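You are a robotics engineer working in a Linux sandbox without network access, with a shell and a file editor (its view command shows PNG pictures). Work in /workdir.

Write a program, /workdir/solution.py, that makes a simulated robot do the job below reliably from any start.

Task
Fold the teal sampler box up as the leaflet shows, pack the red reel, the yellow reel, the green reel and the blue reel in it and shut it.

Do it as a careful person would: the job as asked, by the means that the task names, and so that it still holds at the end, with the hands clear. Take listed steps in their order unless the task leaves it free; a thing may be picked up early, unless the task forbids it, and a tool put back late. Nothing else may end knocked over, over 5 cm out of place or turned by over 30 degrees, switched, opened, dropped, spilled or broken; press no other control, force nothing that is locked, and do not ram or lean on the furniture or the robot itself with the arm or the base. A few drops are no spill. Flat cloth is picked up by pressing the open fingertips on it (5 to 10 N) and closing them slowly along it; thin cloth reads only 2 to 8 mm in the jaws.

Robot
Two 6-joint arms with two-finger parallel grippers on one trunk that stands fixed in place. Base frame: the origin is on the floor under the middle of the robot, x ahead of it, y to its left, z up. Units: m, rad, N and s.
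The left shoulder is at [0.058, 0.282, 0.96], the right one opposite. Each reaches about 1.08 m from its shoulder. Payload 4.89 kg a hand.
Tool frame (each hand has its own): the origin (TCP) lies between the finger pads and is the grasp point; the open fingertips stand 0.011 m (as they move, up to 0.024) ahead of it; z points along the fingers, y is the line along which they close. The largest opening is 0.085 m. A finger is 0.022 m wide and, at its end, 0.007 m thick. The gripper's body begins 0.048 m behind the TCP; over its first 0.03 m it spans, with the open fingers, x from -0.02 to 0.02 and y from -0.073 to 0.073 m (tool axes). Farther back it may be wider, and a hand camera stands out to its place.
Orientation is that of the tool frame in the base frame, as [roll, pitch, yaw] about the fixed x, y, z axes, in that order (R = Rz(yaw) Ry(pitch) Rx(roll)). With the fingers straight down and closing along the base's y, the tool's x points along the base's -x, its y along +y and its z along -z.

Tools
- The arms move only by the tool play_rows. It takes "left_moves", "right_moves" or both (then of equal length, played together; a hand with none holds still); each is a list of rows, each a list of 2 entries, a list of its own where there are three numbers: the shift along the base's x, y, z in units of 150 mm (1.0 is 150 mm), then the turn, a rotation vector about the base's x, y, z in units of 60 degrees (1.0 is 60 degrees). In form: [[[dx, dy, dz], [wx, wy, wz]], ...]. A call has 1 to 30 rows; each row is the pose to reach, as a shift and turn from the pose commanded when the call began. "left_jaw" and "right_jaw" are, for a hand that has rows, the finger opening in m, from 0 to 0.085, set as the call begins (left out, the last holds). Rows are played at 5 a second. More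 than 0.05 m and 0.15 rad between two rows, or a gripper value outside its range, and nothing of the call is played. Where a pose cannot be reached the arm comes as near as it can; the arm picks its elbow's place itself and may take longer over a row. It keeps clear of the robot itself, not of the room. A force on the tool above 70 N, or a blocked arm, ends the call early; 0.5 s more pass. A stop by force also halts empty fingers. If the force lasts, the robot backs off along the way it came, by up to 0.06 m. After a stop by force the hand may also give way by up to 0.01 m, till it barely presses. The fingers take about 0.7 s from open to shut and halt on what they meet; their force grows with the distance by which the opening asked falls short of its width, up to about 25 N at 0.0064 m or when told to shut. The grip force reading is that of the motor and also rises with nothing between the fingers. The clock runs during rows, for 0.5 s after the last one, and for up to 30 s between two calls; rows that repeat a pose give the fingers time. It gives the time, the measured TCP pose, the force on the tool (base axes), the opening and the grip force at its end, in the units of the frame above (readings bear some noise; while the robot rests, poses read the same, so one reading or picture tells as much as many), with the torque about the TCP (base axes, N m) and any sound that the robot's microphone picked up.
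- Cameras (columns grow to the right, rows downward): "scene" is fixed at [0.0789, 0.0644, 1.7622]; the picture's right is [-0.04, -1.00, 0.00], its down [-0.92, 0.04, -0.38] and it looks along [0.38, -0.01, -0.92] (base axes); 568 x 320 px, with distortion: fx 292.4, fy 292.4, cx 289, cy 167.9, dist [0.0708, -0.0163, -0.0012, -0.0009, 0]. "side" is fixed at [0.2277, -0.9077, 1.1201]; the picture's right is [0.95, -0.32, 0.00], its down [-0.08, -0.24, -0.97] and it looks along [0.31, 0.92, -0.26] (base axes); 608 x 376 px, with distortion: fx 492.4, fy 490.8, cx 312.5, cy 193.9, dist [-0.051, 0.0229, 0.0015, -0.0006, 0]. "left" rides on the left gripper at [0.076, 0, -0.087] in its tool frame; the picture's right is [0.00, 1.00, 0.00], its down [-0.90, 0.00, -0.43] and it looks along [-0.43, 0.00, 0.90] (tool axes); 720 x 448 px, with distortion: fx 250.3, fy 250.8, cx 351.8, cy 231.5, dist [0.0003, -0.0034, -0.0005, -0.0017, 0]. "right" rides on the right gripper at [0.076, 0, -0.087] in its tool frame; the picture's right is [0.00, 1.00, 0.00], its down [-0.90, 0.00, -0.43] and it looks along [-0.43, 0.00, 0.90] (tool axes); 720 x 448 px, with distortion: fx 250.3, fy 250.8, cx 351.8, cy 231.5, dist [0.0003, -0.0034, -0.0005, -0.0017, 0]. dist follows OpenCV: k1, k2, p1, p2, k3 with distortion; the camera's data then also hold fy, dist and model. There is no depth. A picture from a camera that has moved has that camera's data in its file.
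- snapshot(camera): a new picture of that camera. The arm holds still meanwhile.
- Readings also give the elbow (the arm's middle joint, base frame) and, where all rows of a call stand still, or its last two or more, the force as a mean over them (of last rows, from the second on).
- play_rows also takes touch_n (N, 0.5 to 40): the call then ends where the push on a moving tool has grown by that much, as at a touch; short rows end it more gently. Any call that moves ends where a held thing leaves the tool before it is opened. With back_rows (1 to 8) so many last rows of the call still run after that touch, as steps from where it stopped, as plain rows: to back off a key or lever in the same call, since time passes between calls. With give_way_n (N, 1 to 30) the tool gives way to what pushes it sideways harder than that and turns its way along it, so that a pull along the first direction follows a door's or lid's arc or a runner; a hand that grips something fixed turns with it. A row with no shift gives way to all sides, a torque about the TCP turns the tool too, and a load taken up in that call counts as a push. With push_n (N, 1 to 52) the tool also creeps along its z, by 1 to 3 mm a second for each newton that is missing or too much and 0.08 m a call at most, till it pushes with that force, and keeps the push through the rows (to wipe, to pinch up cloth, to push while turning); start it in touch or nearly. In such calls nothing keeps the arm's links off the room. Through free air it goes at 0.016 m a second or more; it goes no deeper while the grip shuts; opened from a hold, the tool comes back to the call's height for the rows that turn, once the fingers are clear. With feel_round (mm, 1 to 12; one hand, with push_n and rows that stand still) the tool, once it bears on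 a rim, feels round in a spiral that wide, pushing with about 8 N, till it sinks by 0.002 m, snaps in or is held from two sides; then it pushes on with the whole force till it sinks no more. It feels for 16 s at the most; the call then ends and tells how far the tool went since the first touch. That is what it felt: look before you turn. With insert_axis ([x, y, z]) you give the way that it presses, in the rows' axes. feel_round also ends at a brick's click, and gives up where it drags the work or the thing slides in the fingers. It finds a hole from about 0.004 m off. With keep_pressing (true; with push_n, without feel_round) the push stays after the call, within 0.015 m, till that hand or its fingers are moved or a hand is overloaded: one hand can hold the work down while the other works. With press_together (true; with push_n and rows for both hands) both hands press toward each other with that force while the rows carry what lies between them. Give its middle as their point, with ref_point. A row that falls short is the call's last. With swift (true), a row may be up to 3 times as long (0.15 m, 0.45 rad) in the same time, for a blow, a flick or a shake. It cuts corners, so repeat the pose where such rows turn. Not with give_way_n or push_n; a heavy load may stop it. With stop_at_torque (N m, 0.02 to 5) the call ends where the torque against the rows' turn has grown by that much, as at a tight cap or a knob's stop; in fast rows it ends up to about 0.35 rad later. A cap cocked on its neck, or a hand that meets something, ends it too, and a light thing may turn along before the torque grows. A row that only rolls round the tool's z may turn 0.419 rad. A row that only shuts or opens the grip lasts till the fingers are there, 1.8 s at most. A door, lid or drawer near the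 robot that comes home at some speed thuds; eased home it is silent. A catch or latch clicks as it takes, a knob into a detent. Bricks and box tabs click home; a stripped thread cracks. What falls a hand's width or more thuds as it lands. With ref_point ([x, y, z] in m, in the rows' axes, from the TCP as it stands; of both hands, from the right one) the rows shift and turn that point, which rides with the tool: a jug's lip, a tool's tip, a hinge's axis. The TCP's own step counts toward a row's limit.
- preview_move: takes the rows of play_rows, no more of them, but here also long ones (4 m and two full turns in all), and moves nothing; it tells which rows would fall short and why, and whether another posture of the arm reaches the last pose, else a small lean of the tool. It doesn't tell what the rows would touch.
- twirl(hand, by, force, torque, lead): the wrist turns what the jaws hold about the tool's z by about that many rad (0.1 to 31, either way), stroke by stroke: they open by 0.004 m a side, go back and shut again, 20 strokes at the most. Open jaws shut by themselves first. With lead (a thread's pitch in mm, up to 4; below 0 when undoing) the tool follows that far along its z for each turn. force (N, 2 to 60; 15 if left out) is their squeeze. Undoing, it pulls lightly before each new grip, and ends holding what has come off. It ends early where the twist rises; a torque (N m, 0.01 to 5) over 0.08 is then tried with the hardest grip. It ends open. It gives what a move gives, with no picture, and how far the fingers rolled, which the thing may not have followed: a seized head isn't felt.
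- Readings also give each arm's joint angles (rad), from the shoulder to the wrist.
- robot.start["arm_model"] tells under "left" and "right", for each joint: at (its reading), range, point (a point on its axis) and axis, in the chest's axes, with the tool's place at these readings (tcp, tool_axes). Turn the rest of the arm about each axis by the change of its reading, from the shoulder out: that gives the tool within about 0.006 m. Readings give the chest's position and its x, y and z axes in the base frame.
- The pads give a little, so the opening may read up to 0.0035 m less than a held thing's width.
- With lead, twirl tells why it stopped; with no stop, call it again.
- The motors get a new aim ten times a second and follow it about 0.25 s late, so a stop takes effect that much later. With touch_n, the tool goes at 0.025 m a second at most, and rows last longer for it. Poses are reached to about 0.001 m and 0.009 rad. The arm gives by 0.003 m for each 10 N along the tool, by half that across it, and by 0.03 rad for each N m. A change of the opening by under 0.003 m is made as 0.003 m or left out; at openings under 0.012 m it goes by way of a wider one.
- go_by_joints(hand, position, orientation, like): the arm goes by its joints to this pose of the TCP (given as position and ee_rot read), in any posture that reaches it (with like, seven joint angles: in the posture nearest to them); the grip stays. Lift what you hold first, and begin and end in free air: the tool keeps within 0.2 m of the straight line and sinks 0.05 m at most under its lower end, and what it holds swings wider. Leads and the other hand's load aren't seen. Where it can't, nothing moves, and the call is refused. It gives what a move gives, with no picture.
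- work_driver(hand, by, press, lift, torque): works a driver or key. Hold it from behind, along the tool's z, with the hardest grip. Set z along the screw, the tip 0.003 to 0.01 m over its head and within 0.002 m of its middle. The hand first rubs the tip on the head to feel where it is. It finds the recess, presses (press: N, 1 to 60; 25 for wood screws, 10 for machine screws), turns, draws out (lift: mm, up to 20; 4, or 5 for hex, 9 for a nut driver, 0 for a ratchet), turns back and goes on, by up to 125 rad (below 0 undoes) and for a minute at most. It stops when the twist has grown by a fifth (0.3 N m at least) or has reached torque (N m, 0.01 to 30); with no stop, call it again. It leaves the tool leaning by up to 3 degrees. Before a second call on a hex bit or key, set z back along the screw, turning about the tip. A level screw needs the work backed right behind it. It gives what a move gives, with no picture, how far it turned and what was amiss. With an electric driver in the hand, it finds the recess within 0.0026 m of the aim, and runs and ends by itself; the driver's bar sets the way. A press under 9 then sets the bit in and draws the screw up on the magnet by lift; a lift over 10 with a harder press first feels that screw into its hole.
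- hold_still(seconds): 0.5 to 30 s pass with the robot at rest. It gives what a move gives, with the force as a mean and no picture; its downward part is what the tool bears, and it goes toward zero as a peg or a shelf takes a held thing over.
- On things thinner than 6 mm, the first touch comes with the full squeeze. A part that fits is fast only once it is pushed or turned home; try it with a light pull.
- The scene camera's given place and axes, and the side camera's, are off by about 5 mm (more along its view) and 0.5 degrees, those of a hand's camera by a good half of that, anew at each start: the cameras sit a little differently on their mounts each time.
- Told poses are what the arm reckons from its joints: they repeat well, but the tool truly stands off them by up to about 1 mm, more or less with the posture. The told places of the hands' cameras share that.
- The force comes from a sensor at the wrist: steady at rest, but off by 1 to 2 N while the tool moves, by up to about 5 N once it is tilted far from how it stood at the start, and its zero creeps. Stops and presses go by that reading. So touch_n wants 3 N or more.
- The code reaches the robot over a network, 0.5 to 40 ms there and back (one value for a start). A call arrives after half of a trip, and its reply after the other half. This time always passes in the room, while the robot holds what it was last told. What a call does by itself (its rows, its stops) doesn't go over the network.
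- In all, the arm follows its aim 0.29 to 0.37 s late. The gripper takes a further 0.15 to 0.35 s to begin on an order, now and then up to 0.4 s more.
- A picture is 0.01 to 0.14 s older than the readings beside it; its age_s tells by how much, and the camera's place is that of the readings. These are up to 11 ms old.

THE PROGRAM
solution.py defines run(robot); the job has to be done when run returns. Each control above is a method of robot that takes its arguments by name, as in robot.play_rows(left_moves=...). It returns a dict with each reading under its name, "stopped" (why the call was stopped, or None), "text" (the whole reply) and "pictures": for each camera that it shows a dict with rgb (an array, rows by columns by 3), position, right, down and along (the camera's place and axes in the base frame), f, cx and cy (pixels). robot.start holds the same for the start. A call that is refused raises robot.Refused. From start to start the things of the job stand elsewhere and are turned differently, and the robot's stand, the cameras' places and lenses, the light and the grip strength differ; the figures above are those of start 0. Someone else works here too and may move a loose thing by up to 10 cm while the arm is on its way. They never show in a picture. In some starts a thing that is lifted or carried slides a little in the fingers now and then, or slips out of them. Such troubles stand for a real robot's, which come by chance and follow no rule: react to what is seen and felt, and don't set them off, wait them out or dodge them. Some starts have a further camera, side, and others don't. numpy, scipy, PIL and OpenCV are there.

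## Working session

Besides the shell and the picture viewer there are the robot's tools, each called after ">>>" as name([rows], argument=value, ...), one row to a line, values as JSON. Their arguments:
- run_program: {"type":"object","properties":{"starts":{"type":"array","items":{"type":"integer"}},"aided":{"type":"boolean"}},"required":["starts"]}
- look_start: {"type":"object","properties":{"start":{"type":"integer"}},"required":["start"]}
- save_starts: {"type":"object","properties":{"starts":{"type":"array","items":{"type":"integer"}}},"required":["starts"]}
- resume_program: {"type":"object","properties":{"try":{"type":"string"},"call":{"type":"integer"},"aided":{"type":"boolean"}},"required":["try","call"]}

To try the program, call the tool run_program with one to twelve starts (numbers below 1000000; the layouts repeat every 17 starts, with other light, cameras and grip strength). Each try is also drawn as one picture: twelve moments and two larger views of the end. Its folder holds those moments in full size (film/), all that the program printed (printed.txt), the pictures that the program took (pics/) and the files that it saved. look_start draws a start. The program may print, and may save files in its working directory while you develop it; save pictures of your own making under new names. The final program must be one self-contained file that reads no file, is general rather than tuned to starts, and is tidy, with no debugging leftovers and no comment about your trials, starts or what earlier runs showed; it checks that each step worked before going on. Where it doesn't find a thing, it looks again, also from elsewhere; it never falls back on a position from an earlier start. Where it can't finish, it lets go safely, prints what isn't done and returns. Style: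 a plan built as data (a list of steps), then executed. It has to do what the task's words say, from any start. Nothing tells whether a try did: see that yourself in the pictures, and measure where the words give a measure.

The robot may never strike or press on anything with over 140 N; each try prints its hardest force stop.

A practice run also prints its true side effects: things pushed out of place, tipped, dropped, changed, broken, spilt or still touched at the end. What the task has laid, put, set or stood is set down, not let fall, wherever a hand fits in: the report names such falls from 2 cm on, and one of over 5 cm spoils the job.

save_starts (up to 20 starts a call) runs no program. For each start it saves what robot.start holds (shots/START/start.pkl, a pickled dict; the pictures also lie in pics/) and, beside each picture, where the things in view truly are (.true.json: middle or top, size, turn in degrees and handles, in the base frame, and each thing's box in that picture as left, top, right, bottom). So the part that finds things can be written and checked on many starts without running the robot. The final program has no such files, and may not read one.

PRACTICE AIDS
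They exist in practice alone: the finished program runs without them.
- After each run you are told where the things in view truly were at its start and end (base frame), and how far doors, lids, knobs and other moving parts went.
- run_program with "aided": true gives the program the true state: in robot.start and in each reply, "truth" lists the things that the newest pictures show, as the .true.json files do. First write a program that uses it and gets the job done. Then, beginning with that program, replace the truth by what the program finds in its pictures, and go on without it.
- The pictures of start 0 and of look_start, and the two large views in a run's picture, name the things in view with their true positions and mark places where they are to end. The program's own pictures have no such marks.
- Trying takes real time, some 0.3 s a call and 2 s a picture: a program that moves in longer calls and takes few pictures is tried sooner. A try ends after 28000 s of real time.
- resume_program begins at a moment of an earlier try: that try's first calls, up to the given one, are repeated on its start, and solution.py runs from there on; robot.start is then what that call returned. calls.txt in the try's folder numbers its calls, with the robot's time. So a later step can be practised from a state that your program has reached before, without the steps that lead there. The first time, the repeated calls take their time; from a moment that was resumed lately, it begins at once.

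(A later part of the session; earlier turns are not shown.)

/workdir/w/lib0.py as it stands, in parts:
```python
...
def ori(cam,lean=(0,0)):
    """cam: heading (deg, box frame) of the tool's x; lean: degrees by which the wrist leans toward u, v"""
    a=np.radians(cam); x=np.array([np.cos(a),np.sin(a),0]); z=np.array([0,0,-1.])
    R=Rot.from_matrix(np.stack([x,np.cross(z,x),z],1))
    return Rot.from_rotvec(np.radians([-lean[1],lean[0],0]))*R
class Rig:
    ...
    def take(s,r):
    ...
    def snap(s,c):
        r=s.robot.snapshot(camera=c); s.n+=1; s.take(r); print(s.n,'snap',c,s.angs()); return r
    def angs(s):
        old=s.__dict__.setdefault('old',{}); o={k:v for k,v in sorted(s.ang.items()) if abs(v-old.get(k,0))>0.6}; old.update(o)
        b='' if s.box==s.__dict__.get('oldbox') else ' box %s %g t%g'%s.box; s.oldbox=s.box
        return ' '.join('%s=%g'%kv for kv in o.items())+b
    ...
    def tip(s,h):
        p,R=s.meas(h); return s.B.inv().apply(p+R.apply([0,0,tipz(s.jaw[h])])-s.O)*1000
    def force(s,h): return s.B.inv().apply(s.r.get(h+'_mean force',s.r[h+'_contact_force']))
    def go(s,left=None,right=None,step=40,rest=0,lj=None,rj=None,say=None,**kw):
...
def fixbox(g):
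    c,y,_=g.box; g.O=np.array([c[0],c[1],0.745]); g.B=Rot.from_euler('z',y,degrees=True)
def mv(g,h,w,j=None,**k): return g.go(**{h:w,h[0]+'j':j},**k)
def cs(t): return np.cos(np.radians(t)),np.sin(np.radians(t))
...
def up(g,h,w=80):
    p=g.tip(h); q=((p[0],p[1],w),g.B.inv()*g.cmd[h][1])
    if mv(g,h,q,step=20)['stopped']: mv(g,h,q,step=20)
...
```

>>> resume_program(try="007_start0", call=52, aided=true)

```text
start 0: the program ran to its end; ended at 165 s after 25 calls; force stops 0; side effects: sampler is still touched; picture: runs/012_start0/film.png
truly, at the start (base frame, m): teal sampler box middle [0.426, -0.114, 0.746], turned -88.0 degrees; red reel middle [0.243, -0.002, 0.761], turned 136.0 degrees; teal sampler box inside top [0.428, -0.114, 0.748], turned -88.0 degrees; yellow reel middle [0.314, 0.057, 0.761], turned -95.0 degrees; green reel middle [0.459, 0.056, 0.761], turned -83.0 degrees; blue reel middle [0.562, 0.034, 0.761], turned -47.0 degrees; show tray leaflet middle [0.803, 0.375, 0.884], turned -90.0 degrees; side rail middle [0.668, 0.26, 0.753], turned -90.0 degrees; side rail middle [0.62, 0.26, 0.753], turned -90.0 degrees; corner post middle [0.57, 0.285, 0.768], turned -90.0 degrees; corner post middle [0.57, 0.235, 0.768], turned -90.0 degrees; corner post middle [0.57, 0.335, 0.768], turned -90.0 degrees; light switch rocker middle [0.886, -0.25, 1.143], turned to 7.0 degrees (shut -7.0, open 7.0); corner post middle [0.57, 0.185, 0.768], turned -90.0 degrees; teal sampler box right lid wing middle [0.615, -0.203, 0.746], turned to 0.0 degrees (shut 90.0, open 0.0); end board middle [0.515, 0.11, 0.765], turned 0.0 degrees
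truly, at the end (base frame, m): teal sampler box middle [0.43, -0.115, 0.746], turned -88.0 degrees; red reel middle [0.243, -0.002, 0.761], turned 136.0 degrees; teal sampler box inside top [0.432, -0.115, 0.748], turned -88.0 degrees; yellow reel middle [0.314, 0.057, 0.761], turned -95.0 degrees; green reel middle [0.459, 0.056, 0.761], turned -83.0 degrees; blue reel middle [0.562, 0.034, 0.761], turned -47.0 degrees; teal sampler box left side middle [0.427, -0.026, 0.767], turned to 68.0 degrees (shut 90.0, open 0.0); teal sampler box inner wall middle [0.306, -0.119, 0.797], turned to 3.5 degrees (shut 90.0, open 0.0); teal sampler box left back ear middle [0.497, -0.047, 0.777], turned to 88.7 degrees (shut 90.0, open 0.0); teal sampler box left front ear middle [0.356, -0.054, 0.778], turned to 81.1 degrees (shut 90.0, open 0.0); teal sampler box wall top middle [0.32, -0.119, 0.776], turned to 18.6 degrees (shut 90.0, open 0.0); teal sampler box back wall middle [0.524, -0.113, 0.746], turned to 0.1 degrees (shut 90.0, open 0.0); teal sampler box front wall middle [0.34, -0.118, 0.76], turned to 35.6 degrees (shut 90.0, open 0.0); teal sampler box right back ear middle [0.499, -0.177, 0.775], turned to 93.0 degrees (shut 90.0, open 0.0); teal sampler box right side middle [0.433, -0.203, 0.768], turned to 73.8 degrees (shut 90.0, open 0.0); teal sampler box right front ear middle [0.364, -0.178, 0.776], turned to 90.4 degrees (shut 90.0, open 0.0)
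truly, parts that move: light switch rocker turns from -7 (shut) to 7 (open) degrees: 7 at the start, 7 to 7 on the way, 7 at the end; teal sampler box right lid wing turns from 90 (shut) to 0 (open) degrees: 0 at the start, 0 to 0 on the way, 0 at the end; teal sampler box left side turns from 90 (shut) to 0 (open) degrees: 68 at the start, 68 to 68 on the way, 68 at the end; teal sampler box left back ear turns from 90 (shut) to 0 (open) degrees: 88.7 at the start, 88.7 to 88.7 on the way, 88.7 at the end; teal sampler box left front ear turns from 90 (shut) to 0 (open) degrees: 81.1 at the start, 81 to 83.2 on the way, 81.1 at the end; teal sampler box right back ear turns from 90 (shut) to 0 (open) degrees: 93.2 at the start, 93 to 93.2 on the way, 93 at the end; teal sampler box right side turns from 90 (shut) to 0 (open) degrees: 58.5 at the start, 58.5 to 73.8 on the way, 73.8 at the end; teal sampler box back wall turns from 90 (shut) to 0 (open) degrees: 0.1 at the start, 0.1 to 0.1 on the way, 0.1 at the end
1 snap right lbe=88.7 lfe=81.1 ls=68 rbe=93.2 rfe=90.4 rs=58.5 box [0.427, -0.115, 0.746] -89 t0
2 side r [   5.  -177.2    2.9] F[ 0.4 -0.2  0.2] rs=73.8
   >> stopped in row 1 (left hand): the held thing left the tool
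7 push l [-25.1   9.9   5.3] F[-3.4 -6.  26.6] 
8 snap right 
   >> stopped in row 6 (right hand): the force on the tool changed by as much as was asked
9 down r [   4.8 -176.5    0. ] F[0.  0.  0.8] 
holder [-25.1  10.1   5.8] [ 0.4 -0.5  3.1]
10 push l [-25.   10.1   5.2] F[-3.7 -6.2 29.2]  box [0.428, -0.115, 0.746] -89 t0
11 in r [   5.3 -170.8    0.1] F[ 0.7 -7.5  2. ]  box [0.428, -0.115, 0.746] -88 t0
12 lift 15 r [   5.9 -168.9    9.4] F[ 2.9 -9.8  0.7] fw=2.3 iw=3.2 wt=3.5 box [0.429, -0.115, 0.746] -88 t0
13 lift 30 r [   5.8 -166.4   19.2] F[ 2.5 -9.8  2.3] fw=4.3 iw=7.6 wt=8
14 lift 45 r [   5.9 -160.5   29.1] F[  2.  -11.7   3.5] iw=14.7 wt=15.3 box [0.43, -0.115, 0.746] -88 t0
15 lift 60 r [   5.7 -151.4   36.9] F[  2.5 -10.1   7. ] fw=-0.1 iw=16.4 wt=34.7
16 off r [   5.4 -174.9    2.9] F[-0.2 -0.4  0.8] fw=1 iw=3.3 wt=13.6
17 up 0 25 r [   5.4 -169.5   13.6] F[ 0.7 -9.   3.3] fw=-0 iw=9 wt=23.8
18 up 5 40 r [   5.5 -159.5   30.7] F[-0.4 -5.4  1.3] fw=6.6 iw=12.9 wt=31.6
19 up 12 50 r [   5.3 -148.    44.4] F[-0.1 -4.2  1.1] fw=15.3 iw=14.2 wt=36
20 up 20 55 r [   5.3 -136.8   54.5] F[-0.1 -3.8  1.4] fw=23.7 wt=38.9
21 up 35 55 r [   5.5 -119.2   66.8] F[ 0.5 -2.7  0.7] fw=39.3 iw=12.5 wt=38.2
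22 up 60 40 r [  5.4 -95.8  80.5] F[ 0.2 -2.2  1.4] fw=58.3 iw=10.3 wt=33.9
23 up 90 15 r [  5.4 -67.8  85.5] F[-0.7 -1.8  1.5] fw=75.2 iw=9 lfe=83.2 wt=31.8
24 snap side 
25 off r [   5.4 -159.6   79.7] F[-0.3  0.1  0.5] fw=35.6 iw=3.5 lfe=81.1 wt=18.6
```

```bash
cd /workdir
cat > w/e4.py <<'E'
def front(g):
    R=ori(0); L=ori(180,(-15,0)); L0=ori(180)
    P=lambda v,w,R=R:((5,-v,w),R)
    g.go(right=[((125,0,80),R),((125,0,20),R),((93,0,25),R),((115,0,25),R),((115,0,80),R),((100,-150,80),R),P(176,80),P(176,3)],step=40,say='side')
    up(g,'left',25)
    g.go(left=[((-25,10,25),L),((-25,10,25),L),((-25,10,25),L),((-25,10,25),L),((-25,10,9),L)],lj=0)
    g.snap('right')
    g.go(right=[P(176,-3)],step=1,touch_n=4,say='down')
    z=g.tip('right')[2]; g.go(left=((-25,10,-7),L),step=3,say='push')
    def arc(t,r): c,n=cs(t); return P(120+6.5+r*c+1.5*n,1.5+r*n-1.5*c-.5)
    g.go(right=[P(167,z),P(167,z)]+[arc(t,40) for t in range(5,61,5)],step=4,say='lift')
    g.go(right=[arc(50,42),arc(40,43),arc(30,44),arc(25,50),P(176,8),P(175,3)],step=8,say='off')
    def arc2(a,b,dw=7): 
        c,n=cs(a); c2,n2=cs(a+b); return P(71.5+6.5+48*c+45*c2+1.5*n2,1.5+48*n+45*n2-dw)
    g.go(right=[arc2(a,b) for a,b in ((0,25),(5,40),(12,50),(20,55),(35,55),(60,40),(90,15))],step=8,say='up')
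    g.go(right=[P(150,80),P(175,65)],step=20,say='off')
def roll(g):
    R=ori(0); fixbox(g)
    J=38
    Q=lambda v,w:((5,-v-6.5-J/2,w),R)
    g.go(right=[Q(150,62)],rj=J/1000,rest=2)
    for p in ([(110,75),(75,82)],[(50,78)],[(36,66)],[(30,50)],[(30,35)],[(30,27)]): g.go(right=[Q(*q) for q in p],step=8,say='roll %s'%p)
    g.snap('side')
    up(g,'left',60)
    for j,w in ((28,22),(18,18),(0,16)):
        r=g.go(right=((5,-73.5+max(j,9)/2,w),R),rj=j/1000,step=3,rest=3,say='pinch'); print(r['right_opening'],r['right_grip_force'])
    g.snap('side')
    g.go(right=((5,-69,16),R),rj=0.03,rest=3,say='open')
    g.go(right=((5,-69,90),R),step=20,say='up')
    g.snap('side')
def run(robot):
    g=Rig(robot); g.jaw['left']=0.05
    g.snap('right'); fixbox(g)
    front(g); roll(g)
E
cat w/lib0.py w/e4.py > solution.py
```

```text
(no output)
```

>>> resume_program(try="007_start0", call=52, aided=true)

```text
start 0: the program ran to its end; ended at 176 s after 28 calls; force stops 0; side effects: sampler inner is still touched; picture: runs/013_start0/film.png
truly, at the start (base frame, m): teal sampler box middle [0.426, -0.114, 0.746], turned -88.0 degrees; red reel middle [0.243, -0.002, 0.761], turned 136.0 degrees; teal sampler box inside top [0.428, -0.114, 0.748], turned -88.0 degrees; yellow reel middle [0.314, 0.057, 0.761], turned -95.0 degrees; green reel middle [0.459, 0.056, 0.761], turned -83.0 degrees; blue reel middle [0.562, 0.034, 0.761], turned -47.0 degrees; show tray leaflet middle [0.803, 0.375, 0.884], turned -90.0 degrees; side rail middle [0.668, 0.26, 0.753], turned -90.0 degrees; side rail middle [0.62, 0.26, 0.753], turned -90.0 degrees; corner post middle [0.57, 0.285, 0.768], turned -90.0 degrees; corner post middle [0.57, 0.235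, 0.768], turned -90.0 degrees; corner post middle [0.57, 0.335, 0.768], turned -90.0 degrees; light switch rocker middle [0.886, -0.25, 1.143], turned to 7.0 degrees (shut -7.0, open 7.0); corner post middle [0.57, 0.185, 0.768], turned -90.0 degrees; teal sampler box right lid wing middle [0.615, -0.203, 0.746], turned to 0.0 degrees (shut 90.0, open 0.0); end board middle [0.515, 0.11, 0.765], turned 0.0 degrees
truly, at the end (base frame, m): teal sampler box middle [0.437, -0.114, 0.746], turned -88.0 degrees; red reel middle [0.243, -0.002, 0.761], turned 136.0 degrees; teal sampler box inside top [0.438, -0.114, 0.748], turned -88.0 degrees; yellow reel middle [0.314, 0.057, 0.761], turned -95.0 degrees; green reel middle [0.459, 0.056, 0.761], turned -83.0 degrees; blue reel middle [0.562, 0.034, 0.761], turned -47.0 degrees; teal sampler box inner wall middle [0.366, -0.116, 0.806], turned to 19.0 degrees (shut 90.0, open 0.0); teal sampler box wall top middle [0.346, -0.117, 0.789], turned to 59.7 degrees (shut 90.0, open 0.0); teal sampler box front wall middle [0.355, -0.117, 0.767], turned to 62.7 degrees (shut 90.0, open 0.0); teal sampler box right front ear middle [0.37, -0.177, 0.776], turned to 89.6 degrees (shut 90.0, open 0.0); teal sampler box left side middle [0.434, -0.028, 0.769], turned to 77.1 degrees (shut 90.0, open 0.0); teal sampler box left front ear middle [0.362, -0.058, 0.775], turned to 81.5 degrees (shut 90.0, open 0.0); teal sampler box left back ear middle [0.504, -0.05, 0.774], turned to 88.5 degrees (shut 90.0, open 0.0); teal sampler box right back ear middle [0.506, -0.175, 0.775], turned to 92.9 degrees (shut 90.0, open 0.0); teal sampler box back wall middle [0.531, -0.111, 0.746], turned to 0.0 degrees (shut 90.0, open 0.0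); teal sampler box right side middle [0.44, -0.202, 0.768], turned to 73.8 degrees (shut 90.0, open 0.0)
truly, parts that move: light switch rocker turns from -7 (shut) to 7 (open) degrees: 7 at the start, 7 to 7 on the way, 7 at the end; teal sampler box right lid wing turns from 90 (shut) to 0 (open) degrees: 0 at the start, 0 to 0 on the way, 0 at the end; teal sampler box left side turns from 90 (shut) to 0 (open) degrees: 68 at the start, 68 to 88.2 on the way, 77.1 at the end; teal sampler box left back ear turns from 90 (shut) to 0 (open) degrees: 88.7 at the start, 88.5 to 88.7 on the way, 88.5 at the end; teal sampler box left front ear turns from 90 (shut) to 0 (open) degrees: 81.1 at the start, 81 to 118 on the way, 81.5 at the end; teal sampler box right back ear turns from 90 (shut) to 0 (open) degrees: 93.2 at the start, 92.9 to 93.2 on the way, 92.9 at the end; teal sampler box right side turns from 90 (shut) to 0 (open) degrees: 58.5 at the start, 58.5 to 88.2 on the way, 73.8 at the end; teal sampler box back wall turns from 90 (shut) to 0 (open) degrees: 0.1 at the start, 0 to 0.2 on the way, 0 at the end
1 snap right lbe=88.7 lfe=81.1 ls=68 rbe=93.2 rfe=90.4 rs=58.5 box [0.427, -0.115, 0.746] -89 t0
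2 side r [   5.4 -177.1    2.5] F[-0.  -0.2  0.1] rs=73.8
   >> stopped in row 1 (left hand): the held thing left the tool
6 snap right 
   >> stopped in row 5 (right hand): the force on the tool changed by as much as was asked
7 down r [   5.4 -176.5    0. ] F[0.2 0.4 0.8] 
8 push l [-24.8  10.4   5.2] F[-4.5 -6.4 28.8] 
9 lift r [   5.6 -151.4   36.7] F[  2.7 -11.1   8.7] iw=33 wt=20.8 box [0.429, -0.115, 0.746] -88 t0
10 off r [   4.9 -175.6    2.5] F[ 0.4 -0.8  0.6] fw=0.8 iw=12.7 wt=6.6
11 up r [  4.9 -68.5  86. ] F[ 0.4 -1.4  0.8] fw=78.5 iw=22.5 lfe=84.6 wt=15.1
12 off r [   4.8 -174.9   64.6] F[0.6 0.3 1. ] fw=36.6 iw=13.6 lfe=81.1 wt=7.7
14 roll [(110, 75), (75, 82)] r [   4.7 -100.6   83.1] F[-2.2 -1.4  2.8] fw=64.7 iw=23.7 wt=15.3
15 roll [(50, 78)] r [  4.7 -75.7  79.1] F[ 0.4 -1.4  3.1] fw=75.7 iw=26.3 lfe=83.4 wt=17.6
16 roll [(36, 66)] r [  4.7 -61.6  68.3] F[ 1.6 -3.9  6. ] fw=76.9 iw=31.1 wt=21.2
17 roll [(30, 50)] r [  4.9 -55.2  56.9] F[ 5.5 -9.9 19.1] fw=71.3 iw=33.4 lfe=90.9 ls=71.1 wt=49.7
18 roll [(30, 35)] r [  5.5 -53.3  42.1] F[ 5.  -1.  19.4] fw=86.1 iw=27.4 lfe=117.8 ls=84.4 rfe=116 rs=84.5 wt=67.4
19 roll [(30, 27)] r [  5.5 -52.9  34.5] F[ 8.   0.9 17.5] ls=87.1 rfe=116.8 rs=87 wt=70.5
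20 snap side 
22 pinch r [  3.  -54.6  34.7] F[ 2.5  0.8 32.1] fw=81.1 iw=26.4 lfe=104.3 ls=84.8 rfe=107.9 rs=84.6 wt=71.7 box [0.43, -0.114, 0.746] -88 t0
0.058 3.9
23 pinch r [  2.6 -58.7  31.6] F[ 3.9  5.7 35.9] fw=76.3 lfe=98.7 ls=86.3 rfe=102.8 rs=86.2 wt=76.9 box [0.43, -0.113, 0.746] -88 t0
0.0605 2.9
24 pinch r [  2.2 -62.   30.8] F[ 3.4  9.6 36.7] fw=71.6 lfe=93.2 ls=87.8 rfe=97.7 rs=87.7 wt=81.2 box [0.43, -0.113, 0.746] -89 t0
0.0609 2.4
25 snap side 
26 open r [  2.1 -62.   31. ] F[ 0.2  8.  37.6] wt=82.1
   >> stopped in row 3 (right hand): the held thing left the tool
27 up r [  4.7 -69.1  66.5] F[-0.2 -1.1  1.1] fw=62.1 iw=19 lfe=81.4 ls=77.2 rfe=89.6 rs=73.9 wt=59.7 box [0.437, -0.114, 0.746] -88 t0
28 snap side
```

```bash
cd /workdir; CROP=150,150,410,320 python3 w/show.py last 3 600 _side
```

```text
runs/013_start0 3
```

View /workdir/w/a.png

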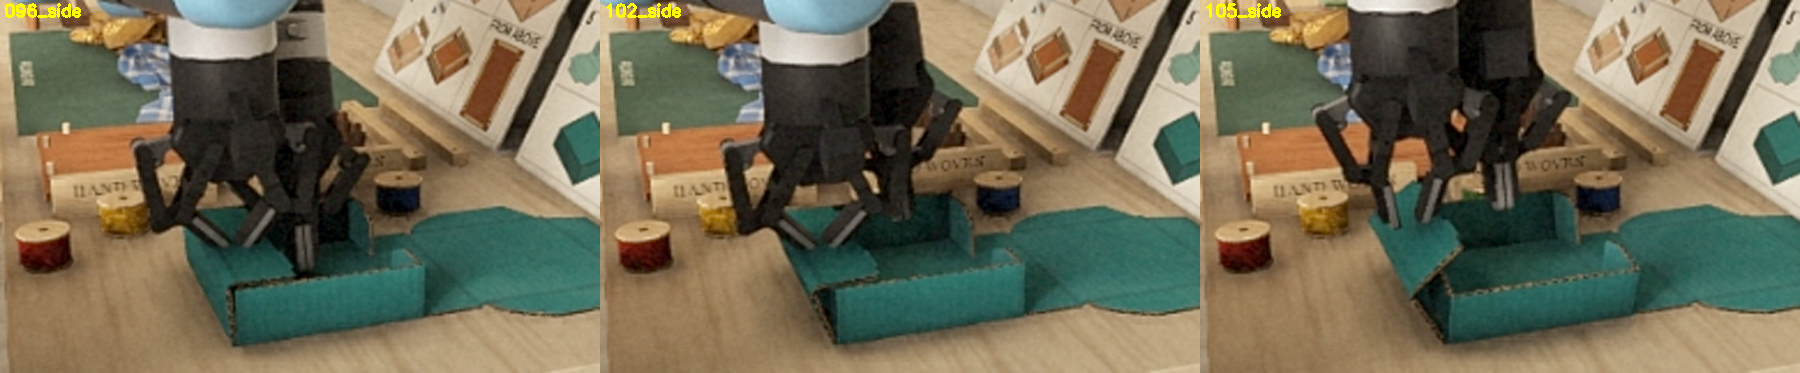

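```bash
cd /workdir
cat > w/e5.py <<'E'
def sg(h): return 1 if h=='right' else -1
def other(h): return 'left' if h=='right' else 'right'
def HR(h,lean=15,lv=0): return ori(90-90*sg(h),(lean*sg(h),lv))
def side(g,h,first):
    s=sg(h); R=HR(h,0); o=other(h); H=lambda w,u=25:((-s*u,0,w),HR(o))
    P=lambda u,w:((s*u,0,w),R)
    def arc(t,r,dw=0): c,n=cs(t); return P(92.5+r*c+1.5*n,1.5+r*n-1.5*c+dw)
    g.go(**{h:[P(141,70),P(141,3)],o:[H(70),H(9)]},lj=0,rj=0,step=35)
    mv(g,h,P(141,-3),step=1,touch_n=4); z=g.tip(h)[2]
    mv(g,o,H(-6),step=3)
    mv(g,h,[P(133.5,z),P(133.5,z)]+[arc(t,41,-.5) for t in range(5,46,5)],step=4,say='lift')
    mv(g,h,[P(135,30),P(142,18),P(141,3)],step=12,say='rest')
    mv(g,h,[P(133,3),arc(35,43,-15),arc(50,44,-15),arc(70,45,-14),arc(90,33),arc(110,35),arc(130,39),P(56,27),P(48,22)],step=7,say='over')
    g.take(g.robot.hold_still(seconds=6)); g.n+=1; print(g.angs())
    mv(g,h,[P(60,35),P(80,55),P(80,70)],step=12,say='free'); fixbox(g)
def ear(g,h,e,top):
    s=sg(h); R=HR(h,0)
    def arc(t,r=38,w=8):
        c,n=cs(t); d=np.array([-n,c]); m=np.array([c,n])
        p=np.array([82,68.5])+r*d+1.5*m+np.array([11*np.clip(c*3,-1,1),7*np.clip(n*3,-1,1)])
        return ((s*p[0],e*p[1],w),R)
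    mv(g,h,[((s*125,e*100,65),R),((s*125,e*100,8),R)],step=35)
    mv(g,h,[arc(t) for t in np.linspace(0,top,12)],step=14,rest=2,say='ear')
    p=arc(top-30)[0]
    mv(g,h,[(p,R),((p[0]-s*5,p[1],65),R)],step=25,say='free')
def square(g,h):
    s=sg(h); R=HR(h,0); P=lambda u,w:((s*u,0,w),R)
    mv(g,h,[P(120,65),P(120,30),P(105,30),P(92,32),P(92,32),P(110,32),P(110,65)],step=35,say='square')
def front(g):
    R=ori(0); L=HR('left',20)
    P=lambda v,w,l=0:((12,-v,w),ori(0,(0,l)))
    g.go(right=[((100,-150,70),R),P(176,70),P(176,3)],step=35)
    g.go(right=[P(176,-3)],step=1,touch_n=4)
    z=g.tip('right')[2]; p=g.tip('left'); g.go(left=((p[0],p[1],-6),L),step=4,say='push')
    def arc(t,r): c,n=cs(t); return P(120+6.5+r*c+1.5*n,1.5+r*n-1.5*c-.5)
    g.go(right=[P(167,z),P(167,z)]+[arc(t,40) for t in range(5,61,5)],step=4,say='lift')
    g.go(right=[arc(50,42),arc(40,43),arc(30,44),arc(25,50),P(176,8),P(175,3)],step=10,say='off')
    def arc2(a,b,dw=7): 
        c,n=cs(a); c2,n2=cs(a+b); return P(71.5+6.5+48*c+45*c2+1.5*n2,1.5+48*n+45*n2-dw)
    g.go(right=[arc2(a,b) for a,b in ((0,25),(5,40),(12,50),(20,55),(35,55),(60,40),(90,15))],step=8,say='up')
    fixbox(g)
    for p in ([(50,78)],[(38,66)],[(30,50)],[(31,38,5)],[(36,28,10)],[(45,20,20)],[(52,17,25)],[(57,16,25)],[(60,16,25)]): g.go(right=[P(*q) for q in p],step=6,say='roll %s'%p)
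    g.snap('side')
    g.go(right=[P(40,20,25),P(35,80,0)],step=15,say='free')
    g.snap('side')
def run(robot):
    g=Rig(robot)
    g.go(left=((-25,0,140),HR('left')),right=((142,0,120),ori(0)),lj=0,rj=0)
    g.snap('left')
    side(g,'right',1); up(g,'left',70); side(g,'left',0)
    ear(g,'left',-1,158); ear(g,'left',1,166); square(g,'left')
    up(g,'right',70); fixbox(g)
    L=HR('left',20)
    g.go(left=[((-42,25,70),L),((-42,25,10),L)],right=((125,-100,70),ori(0))); g.go(left=((-42,25,0),L),step=3)
    ear(g,'right',-1,158); ear(g,'right',1,166); square(g,'right')
    front(g)
E
cat w/lib0.py w/e5.py > solution.py
```

```text
(no output)
```

>>> run_program(starts=[0], aided=true)

```text
start 0: the program ran to its end; ended at 120 s after 54 calls; force stops 0; side effects: sampler is still touched; picture: runs/014_start0/film.png
truly, at the start (base frame, m): teal sampler box middle [0.426, -0.114, 0.746], turned -88.0 degrees; red reel middle [0.243, -0.002, 0.761], turned 136.0 degrees; teal sampler box inside top [0.428, -0.114, 0.748], turned -88.0 degrees; yellow reel middle [0.314, 0.057, 0.761], turned -95.0 degrees; green reel middle [0.459, 0.056, 0.761], turned -83.0 degrees; blue reel middle [0.562, 0.034, 0.761], turned -47.0 degrees; show tray leaflet middle [0.803, 0.375, 0.884], turned -90.0 degrees; side rail middle [0.668, 0.26, 0.753], turned -90.0 degrees; side rail middle [0.62, 0.26, 0.753], turned -90.0 degrees; corner post middle [0.57, 0.285, 0.768], turned -90.0 degrees; corner post middle [0.57, 0.235, 0.768], turned -90.0 degrees; corner post middle [0.57, 0.335, 0.768], turned -90.0 degrees; light switch rocker middle [0.886, -0.25, 1.143], turned to 7.0 degrees (shut -7.0, open 7.0); corner post middle [0.57, 0.185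, 0.768], turned -90.0 degrees; teal sampler box right lid wing middle [0.615, -0.203, 0.746], turned to 0.0 degrees (shut 90.0, open 0.0); end board middle [0.515, 0.11, 0.765], turned 0.0 degrees
truly, at the end (base frame, m): teal sampler box middle [0.432, -0.114, 0.746], turned -88.0 degrees; red reel middle [0.243, -0.002, 0.761], turned 136.0 degrees; teal sampler box inside top [0.433, -0.114, 0.748], turned -88.0 degrees; yellow reel middle [0.314, 0.057, 0.761], turned -95.0 degrees; blue reel middle [0.562, 0.034, 0.761], turned -47.0 degrees; teal sampler box left side middle [0.43, -0.032, 0.769], turned to 88.3 degrees (shut 90.0, open 0.0); teal sampler box left back ear middle [0.5, -0.056, 0.77], turned to 86.0 degrees (shut 90.0, open 0.0); teal sampler box inner wall middle [0.348, -0.117, 0.803], turned to 44.7 degrees (shut 90.0, open 0.0); teal sampler box back wall middle [0.526, -0.112, 0.746], turned to 0.3 degrees (shut 90.0, open 0.0); teal sampler box wall top middle [0.332, -0.117, 0.785], turned to 43.0 degrees (shut 90.0, open 0.0); teal sampler box left front ear middle [0.36, -0.063, 0.77], turned to 85.7 degrees (shut 90.0, open 0.0); teal sampler box right front ear middle [0.363, -0.17, 0.77], turned to 85.7 degrees (shut 90.0, open 0.0); teal sampler box front wall middle [0.346, -0.117, 0.764], turned to 50.1 degrees (shut 90.0, open 0.0); teal sampler box right side middle [0.434, -0.196, 0.769], turned to 88.2 degrees (shut 90.0, open 0.0); teal sampler box right back ear middle [0.504, -0.169, 0.77], turned to 85.6 degrees (shut 90.0, open 0.0); teal sampler box lid middle [0.615, -0.109, 0.747], turned to -0.2 degrees (shut 90.0, open 0.0)
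truly, parts that move: light switch rocker turns from -7 (shut) to 7 (open) degrees: 7 at the start, 7 to 7 on the way, 7 at the end; teal sampler box right lid wing turns from 90 (shut) to 0 (open) degrees: 0 at the start, 0 to 0 on the way, -0 at the end; teal sampler box right side turns from 90 (shut) to 0 (open) degrees: 0 at the start, 0 to 150.3 on the way, 88.2 at the end; teal sampler box right back ear turns from 90 (shut) to 0 (open) degrees: 0 at the start, -43.6 to 165.5 on the way, 85.6 at the end; teal sampler box left side turns from 90 (shut) to 0 (open) degrees: 0 at the start, 0 to 151.1 on the way, 88.3 at the end; teal sampler box right front ear turns from 90 (shut) to 0 (open) degrees: -0 at the start, -43.7 to 157.2 on the way, 85.7 at the end; teal sampler box front wall turns from 90 (shut) to 0 (open) degrees: -0 at the start, -0.1 to 91.2 on the way, 50.1 at the end; teal sampler box back wall turns from 90 (shut) to 0 (open) degrees: -0 at the start, -0 to 0.3 on the way, 0.3 at the end
141.    0.    3.] F[0.2 0.6 0.8] ls=13.7
17 over l [-53.8   0.8  25.6] F[-19.   -0.7  11. ] lbe=-29.3 lfe=-29.4 ls=148.2 box [0.428, -0.115, 0.746] -88 t0
lbe=-46.6 lfe=-46.6 ls=151.1
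19 free l [-79.5   0.2  70.2] F[ 0.1  0.6 -0.3] lbe=-23.9 lfe=-23.9 ls=88.1
21 ear l [-54.5 -40.7   8.3] F[0.5 0.4 0.3] lfe=155.5 ls=85.6
22 free l [-34.5 -53.4  65.2] F[ 0.2  0.4 -0.2] lfe=81.1 ls=81
24 ear l [-59.7  37.5   8.2] F[1.1 0.7 0.5] lbe=166.1 lfe=80.4 ls=85.2 box [0.428, -0.114, 0.746] -88 t0
25 free l [-38.1  48.8  65.2] F[-0.4  0.2 -0.3] lbe=86.9 ls=81.3
26 square l [-110.1    0.1   64.9] F[0.1 0.3 0.1] lbe=86.1 ls=88.8
31 ear r [ 55.6 -40.9   8.4] F[-0.4 -0.2  0.7] rfe=157.2 rs=85.8 box [0.429, -0.114, 0.746] -88 t0
32 free r [ 35.3 -53.6  65.1] F[0.5 0.3 0.4] rfe=81.4 rs=80.9
34 ear r [60.4 36.3  8.3] F[-0.6  0.2  0.4] rbe=165.5 rfe=80.8 rs=84.4
35 free r [38.7 48.7 64.5] F[ 0.3 -0.2 -0.3] rbe=85.8 rs=81.2
36 square r [109.8  -0.7  64.7] F[-0.1 -0.1  0. ] rs=88.5
   >> stopped in row 6 (right hand): the force on the tool changed by as much as was asked
39 push l [-41.7  26.8   6.4] F[-3.1 -6.2 31.5] 
40 lift r [  13.2 -151.7   36. ] F[  5.7 -11.    7.4] iw=17.6 wt=32.8 box [0.431, -0.114, 0.746] -88 t0
41 off r [  11.9 -175.     3.5] F[0.7 0.1 0.7] fw=1 iw=4.3 wt=12.4
42 up r [ 11.9 -68.3  85.6] F[-0.3 -2.3  1.6] fw=75.8 iw=10.6 lfe=87.2 ls=83.7 rfe=87.2 rs=83.8 wt=28.7 box [0.432, -0.114, 0.746] -88 t0
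43 roll [(50, 78)] r [ 11.8 -50.1  78.6] F[-0.7 -1.1  2.6] fw=90.7 iw=11.3 lfe=92.4 rfe=92.3 wt=30.7 box [0.432, -0.115, 0.746] -88 t0
44 roll [(38, 66)] r [ 11.8 -38.7  66.2] F[-0.6 -2.   1.9] iw=15.4 lfe=95.3 rfe=95.4 wt=49.5
45 roll [(30, 50)] r [ 11.8 -30.2  51.7] F[ 0.8 -2.7  5.8] iw=28.1 lfe=98.4 rfe=98.4 wt=59.8
46 roll [(31, 38, 5)] r [ 11.8 -30.7  40.3] F[ 0.6 -1.5  7.3] iw=54.4 lfe=96.3 ls=84.5 rfe=96.3 rs=84.5 wt=53.3
47 roll [(36, 28, 10)] r [ 12.1 -34.4  29.4] F[-0.7  0.4  4.9] fw=89.4 lfe=92.6 ls=87.2 rfe=92.6 rs=87.2 wt=72.3
48 roll [(45, 20, 20)] r [ 12.1 -43.7  23.7] F[ 5.1 -6.5 12.7] fw=87.4 iw=65.1 lfe=89.3 ls=87.9 rfe=89.3 rs=87.9 wt=78.5
49 roll [(52, 17, 25)] r [ 12.  -49.3  21.4] F[ 6.1 -7.4 15. ] iw=76.4 wt=79.2
50 roll [(57, 16, 25)] r [ 12.  -52.6  19.7] F[ 6.1 -2.  11.6] fw=88.5 iw=86.7
51 roll [(60, 16, 25)] r [ 12.  -53.1  19.7] F[5.2 5.4 9.2] iw=88.3 box [0.431, -0.115, 0.746] -88 t0
52 snap side 
53 free r [ 12.2 -34.3  80.1] F[-0.1 -0.3  0.9] fw=50.1 iw=44.7 lfe=85.7 rfe=85.7 wt=43 box [0.432, -0.114, 0.746] -88 t0
54 snap side
```

```bash
cd /workdir; CROP=150,150,410,320 python3 w/show.py last 2 600 _side
```

```text
runs/014_start0 2
```

View /workdir/w/a.png

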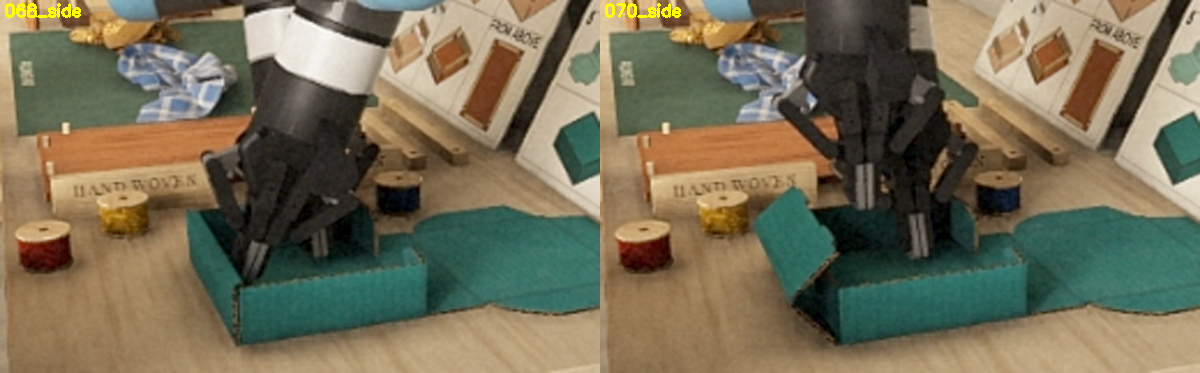

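```bash
cd /workdir; sed -n '1,/^def run/p' w/e5.py | head -n -1 > w/lib1.py; cat > w/e6.py <<'E'
def run(robot):
    g=Rig(robot)
    g.snap('right'); fixbox(g)
    p=g.tip('left'); print(p,g.force('left'))
    P=lambda v,w,l=0,m=0:((25,-v,w),ori(0,(m,l)))
    for p in ([(38,66),(30,50),(31,38,5,5)],[(37,29,10,10)],[(47,22,20,10)],[(54,19,25,10)],[(58,18,25,10)],[(62,17,25,10)],[(66,17,25,10)],[(70,17,25,10)]):
        r=g.go(right=[P(*q) for q in p],step=8,rest=2,say='roll %s'%p); print('    L',g.tip('left'),g.force('left'),r['right_opening'])
        if 'click' in r['text']: print(r['text'],r.keys()); break
    g.snap('scene')
    g.go(right=[P(40,20,25,10)],step=15,rest=2,say='free')
    g.go(right=[P(35,80,0)],step=25,say='free')
E
cat w/lib0.py w/lib1.py w/e6.py > solution.py
```

```text
(no output)
```

>>> resume_program(try="014_start0", call=43, aided=true)

```text
start 0: the program ran to its end; ended at 125 s after 12 calls; force stops 0; side effects: sampler is still touched; picture: runs/015_start0/film.png
truly, at the start (base frame, m): teal sampler box middle [0.426, -0.114, 0.746], turned -88.0 degrees; red reel middle [0.243, -0.002, 0.761], turned 136.0 degrees; teal sampler box inside top [0.428, -0.114, 0.748], turned -88.0 degrees; yellow reel middle [0.314, 0.057, 0.761], turned -95.0 degrees; green reel middle [0.459, 0.056, 0.761], turned -83.0 degrees; blue reel middle [0.562, 0.034, 0.761], turned -47.0 degrees; show tray leaflet middle [0.803, 0.375, 0.884], turned -90.0 degrees; side rail middle [0.668, 0.26, 0.753], turned -90.0 degrees; side rail middle [0.62, 0.26, 0.753], turned -90.0 degrees; corner post middle [0.57, 0.285, 0.768], turned -90.0 degrees; corner post middle [0.57, 0.235, 0.768], turned -90.0 degrees; corner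 post middle [0.57, 0.335, 0.768], turned -90.0 degrees; light switch rocker middle [0.886, -0.25, 1.143], turned to 7.0 degrees (shut -7.0, open 7.0); corner post middle [0.57, 0.185, 0.768], turned -90.0 degrees; teal sampler box right lid wing middle [0.615, -0.203, 0.746], turned to 0.0 degrees (shut 90.0, open 0.0); end board middle [0.515, 0.11, 0.765], turned 0.0 degrees
truly, at the end (base frame, m): teal sampler box middle [0.426, -0.116, 0.746], turned -91.0 degrees; red reel middle [0.243, -0.002, 0.761], turned 136.0 degrees; teal sampler box inside top [0.427, -0.116, 0.748], turned -91.0 degrees; yellow reel middle [0.314, 0.057, 0.761], turned -95.0 degrees; green reel middle [0.459, 0.056, 0.761], turned -83.0 degrees; blue reel middle [0.562, 0.034, 0.761], turned -47.0 degrees; teal sampler box left side middle [0.428, -0.034, 0.769], turned to 88.2 degrees (shut 90.0, open 0.0); teal sampler box left back ear middle [0.497, -0.061, 0.77], turned to 86.0 degrees (shut 90.0, open 0.0); teal sampler box inner wall middle [0.344, -0.114, 0.8], turned to 53.8 degrees (shut 90.0, open 0.0); teal sampler box back wall middle [0.52, -0.118, 0.746], turned to 0.2 degrees (shut 90.0, open 0.0); teal sampler box right front ear middle [0.354, -0.168, 0.77], turned to 85.6 degrees (shut 90.0, open 0.0); teal sampler box left front ear middle [0.357, -0.061, 0.77], turned to 85.6 degrees (shut 90.0, open 0.0); teal sampler box wall top middle [0.325, -0.114, 0.785], turned to 42.9 degrees (shut 90.0, open 0.0); teal sampler box right side middle [0.424, -0.198, 0.769], turned to 88.1 degrees (shut 90.0, open 0.0); teal sampler box front wall middle [0.34, -0.114, 0.764], turned to 50.0 degrees (shut 90.0, open 0.0); teal sampler box right back ear middle [0.495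, -0.174, 0.77], turned to 85.6 degrees (shut 90.0, open 0.0)
truly, parts that move: light switch rocker turns from -7 (shut) to 7 (open) degrees: 7 at the start, 7 to 7 on the way, 7 at the end; teal sampler box right lid wing turns from 90 (shut) to 0 (open) degrees: 0 at the start, 0 to 0 on the way, -0 at the end; teal sampler box right side turns from 90 (shut) to 0 (open) degrees: 0 at the start, 0 to 150.3 on the way, 88.1 at the end; teal sampler box right back ear turns from 90 (shut) to 0 (open) degrees: 0 at the start, -43.6 to 165.5 on the way, 85.6 at the end; teal sampler box left side turns from 90 (shut) to 0 (open) degrees: 0 at the start, 0 to 151.1 on the way, 88.2 at the end; teal sampler box right front ear turns from 90 (shut) to 0 (open) degrees: -0 at the start, -43.7 to 157.2 on the way, 85.6 at the end; teal sampler box front wall turns from 90 (shut) to 0 (open) degrees: -0 at the start, -0.1 to 90.8 on the way, 50 at the end; teal sampler box back wall turns from 90 (shut) to 0 (open) degrees: -0 at the start, -0 to 0.2 on the way, 0.2 at the end
1 snap right fw=90.7 iw=11.3 lbe=86.1 lfe=92.4 ls=83.7 rbe=85.6 rfe=92.3 rs=83.8 wt=30.7 box [0.432, -0.115, 0.746] -88 t0
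[-42.4  24.8   6.5] [-1.8 -1.3 30.4]
2 roll [(38, 66), (30, 50), (31, 38, 5, 5)] r [ 25.5 -30.4  38.8] F[-1.4 -1.2  5.8] iw=54.5 lfe=95.2 ls=84.8 rfe=95.2 rs=84.8 wt=56.5
    L [-42.4  24.9   6.5] [-1.9 -1.6 30.3] 0.0
3 roll [(37, 29, 10, 10)] r [ 25.3 -36.4  29.3] F[-0.9  0.7  4.6] fw=87.3 iw=55.5 lfe=90 ls=87.4 rfe=90 rs=87.4 wt=75.3
    L [-42.3  24.9   6.5] [-1.8 -1.7 30.4] 0.0
4 roll [(47, 22, 20, 10)] r [ 25.2 -44.9  22.3] F[-0.5  3.3  2.2] iw=72.6 lfe=89.3 rfe=89.3 wt=76.3
    L [-42.3  24.9   6.5] [-1.8 -1.9 30.5] 0.0
5 roll [(54, 19, 25, 10)] r [ 24.9 -51.2  19. ] F[-0.3  4.9  0.6] fw=88.3 iw=86
    L [-42.3  24.8   6.5] [-1.8 -2.2 30.6] 0.0
6 roll [(58, 18, 25, 10)] r [ 25.  -53.8  18.2] F[-0.4  8.2  1.3] iw=92.2 ls=88.2 rs=88.2 box [0.431, -0.115, 0.746] -88 t0
    L [-42.1  24.6   6.5] [-1.5 -2.7 30.7] 0.0
7 roll [(62, 17, 25, 10)] r [ 24.3 -56.7  18.1] F[-3.2 12.4  1.9] iw=93 box [0.429, -0.115, 0.746] -89 t0
    L [-41.2  23.6   6.6] [ 1.  -5.5 31.4] 0.0
8 roll [(66, 17, 25, 10)] r [ 23.6 -59.8  18.1] F[-4.4 14.7  0.5] iw=94.7 wt=75.2 box [0.427, -0.116, 0.746] -91 t0
    L [-40.4  22.4   6.4] [ 3.2 -8.3 31.9] 0.0
9 roll [(70, 17, 25, 10)] r [ 23.3 -62.   18.3] F[-6.8 17.8  0.2] fw=88.9 iw=97.5 wt=73.6 box [0.425, -0.116, 0.746] -91 t0
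    L [-39.7  21.6   6.6] [  5.1 -10.6  32.3] 0.0
10 snap scene 
11 free r [ 24.8 -40.2  19.5] F[-0.8 -0.2  0.9] fw=85.1 iw=76.2 wt=62
12 free r [ 24.7 -34.6  79.1] F[-0.4  0.   0.7] fw=50 iw=53.8 lfe=85.6 rfe=85.6 wt=42.9 box [0.426, -0.116, 0.746] -91 t0
```

```bash
cd /workdir; cat > w/e6.py <<'E'
def run(robot):
    g=Rig(robot)
    g.snap('right'); fixbox(g)
    P=lambda v,w,l=0,m=0:((30,-v,w),ori(0,(m,l)))
    g.go(right=[P(*q) for q in [(38,66),(30,50),(31,38,5,5),(37,29,10,10),(43,20,15,10),(44,10,15,10)]],step=10,say='roll')
    g.go(right=P(44,3,15,10),step=3,say='floor')
    L=HR('left',12); Q=lambda v,w:((-35,-v,w),L)
    up(g,'left',70)
    g.go(left=[Q(63,70),Q(63,70),Q(63,70),Q(63,9)],lj=0.04,step=25,say='straddle')
    r=g.go(left=[Q(68.5,9)],lj=0,step=2,rest=5,say='pinch'); print(r['left_opening'],r['left_grip_force'])
    g.snap('side')
    g.go(right=[P(35,30,15,10),P(40,60,0,10),P(64,58,0,10),P(64,52,0,10)],step=20,say='over')
    for w in (46,43,40): r=g.go(right=P(64,w,0,10),step=2,rest=1,say='press'); print(r['left_opening'])
    g.go(right=P(64,80,0,10),step=20,say='up')
    g.go(left=[Q(68.5,9)],lj=0.03,rest=4,say='open')
    g.go(left=[Q(68.5,80)],step=25,say='up')
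    g.snap('side')
E
cat w/lib0.py w/lib1.py w/e6.py > solution.py
```

```text
(no output)
```

>>> resume_program(try="014_start0", call=43, aided=true)

```text
start 0: the program ran to its end; ended at 131 s after 15 calls; force stops 0; side effects: none; picture: runs/016_start0/film.png
truly, at the start (base frame, m): teal sampler box middle [0.426, -0.114, 0.746], turned -88.0 degrees; red reel middle [0.243, -0.002, 0.761], turned 136.0 degrees; teal sampler box inside top [0.428, -0.114, 0.748], turned -88.0 degrees; yellow reel middle [0.314, 0.057, 0.761], turned -95.0 degrees; green reel middle [0.459, 0.056, 0.761], turned -83.0 degrees; blue reel middle [0.562, 0.034, 0.761], turned -47.0 degrees; show tray leaflet middle [0.803, 0.375, 0.884], turned -90.0 degrees; side rail middle [0.668, 0.26, 0.753], turned -90.0 degrees; side rail middle [0.62, 0.26, 0.753], turned -90.0 degrees; corner post middle [0.57, 0.285, 0.768], turned -90.0 degrees; corner post middle [0.57, 0.235, 0.768], turned -90.0 degrees; corner post middle [0.57, 0.335, 0.768], turned -90.0 degrees; light switch rocker middle [0.886, -0.25, 1.143], turned to 7.0 degrees (shut -7.0, open 7.0); corner post middle [0.57, 0.185, 0.768], turned -90.0 degrees; teal sampler box right lid wing middle [0.615, -0.203, 0.746], turned to 0.0 degrees (shut 90.0, open 0.0); end board middle [0.515, 0.11, 0.765], turned 0.0 degrees
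truly, at the end (base frame, m): teal sampler box middle [0.431, -0.115, 0.747], turned -88.0 degrees; red reel middle [0.243, -0.002, 0.761], turned 136.0 degrees; teal sampler box inside top [0.433, -0.115, 0.748], turned -88.0 degrees; yellow reel middle [0.314, 0.057, 0.761], turned -95.0 degrees; green reel middle [0.459, 0.056, 0.761], turned -83.0 degrees; blue reel middle [0.562, 0.034, 0.761], turned -47.0 degrees; teal sampler box wall top middle [0.362, -0.117, 0.792], turned to 80.5 degrees (shut 90.0, open 0.0); teal sampler box left front ear middle [0.361, -0.064, 0.769], turned to 89.6 degrees (shut 90.0, open 0.0); teal sampler box inner wall middle [0.366, -0.117, 0.77], turned to 98.5 degrees (shut 90.0, open 0.0); teal sampler box front wall middle [0.359, -0.117, 0.769], turned to 89.4 degrees (shut 90.0, open 0.0); teal sampler box right front ear middle [0.364, -0.17, 0.769], turned to 89.6 degrees (shut 90.0, open 0.0); teal sampler box left side middle [0.429, -0.033, 0.769], turned to 89.9 degrees (shut 90.0, open 0.0); teal sampler box right side middle [0.433, -0.197, 0.769], turned to 89.8 degrees (shut 90.0, open 0.0); teal sampler box left back ear middle [0.499, -0.057, 0.769], turned to 86.0 degrees (shut 90.0, open 0.0); teal sampler box right back ear middle [0.503, -0.169, 0.769], turned to 85.5 degrees (shut 90.0, open 0.0); teal sampler box back wall middle [0.525, -0.112, 0.747], turned to -0.0 degrees (shut 90.0, open 0.0)
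truly, parts that move: light switch rocker turns from -7 (shut) to 7 (open) degrees: 7 at the start, 7 to 7 on the way, 7 at the end; teal sampler box right lid wing turns from 90 (shut) to 0 (open) degrees: 0 at the start, 0 to 0 on the way, 0 at the end; teal sampler box inner wall turns from 90 (shut) to 0 (open) degrees: 11.3 at the start, 11.3 to 102.8 on the way, 98.5 at the end; teal sampler box left side turns from 90 (shut) to 0 (open) degrees: 83.7 at the start, 83.7 to 90 on the way, 89.9 at the end; teal sampler box left back ear turns from 90 (shut) to 0 (open) degrees: 86.1 at the start, 86 to 86.1 on the way, 86 at the end; teal sampler box wall top turns from 90 (shut) to 0 (open) degrees: 30.7 at the start, 30.7 to 97.2 on the way, 80.5 at the end; teal sampler box front wall turns from 90 (shut) to 0 (open) degrees: 90.7 at the start, 88.5 to 90.7 on the way, 89.4 at the end; teal sampler box right front ear turns from 90 (shut) to 0 (open) degrees: 92.3 at the start, 89.5 to 92.3 on the way, 89.6 at the end
1 snap right fw=90.7 iw=11.3 lbe=86.1 lfe=92.4 ls=83.7 rbe=85.6 rfe=92.3 rs=83.8 wt=30.7 box [0.432, -0.115, 0.746] -88 t0
2 roll r [ 30.2 -43.   11. ] F[-0.3  1.4  4.5] fw=88.5 iw=58.6 lfe=89.5 ls=90 rfe=89.5 rs=90 wt=97
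3 floor r [ 29.9 -41.9   5.4] F[-0.8  2.   7.8] iw=60.9
5 straddle l [-34.7 -61.3   3.2] F[-1.   4.4 17.4] 
6 pinch l [-34.6 -67.3   5.2] F[-2.6  6.2 21.4] fw=89.3 iw=102.6 wt=70.9 box [0.43, -0.115, 0.746] -88 t0
0.0145 24.8
7 snap side 
8 over r [ 30.  -64.1  51.3] F[-0.3  0.3  0.7] fw=90 wt=78.2
9 press r [ 29.9 -63.4  48.7] F[-0.  -1.1 12.9] iw=101.6 wt=78.9
0.0092
   >> heard: click, click
10 press r [ 30.1 -63.   48.4] F[ 0.4 -1.9 18.5] iw=100.8 wt=79.7 box [0.431, -0.115, 0.746] -88 t0
0.0092
11 press r [ 29.6 -60.2  44.3] F[ 0.5  8.3 11.6] iw=99.9 wt=80.5 box [0.43, -0.115, 0.747] -88 t0
0.0092
12 up r [ 30.3 -64.   79.2] F[-0.9 -0.2 -0.1]  box [0.43, -0.116, 0.746] -88 t0
13 open l [-34.1 -69.6   2.3] F[ 1.7 -1.4 17.3] iw=98.5 box [0.431, -0.115, 0.746] -88 t0
14 up l [-35.6 -70.3  67.3] F[-0.1 -0.7 -0.4]  box [0.431, -0.115, 0.747] -88 t0
15 snap side
```

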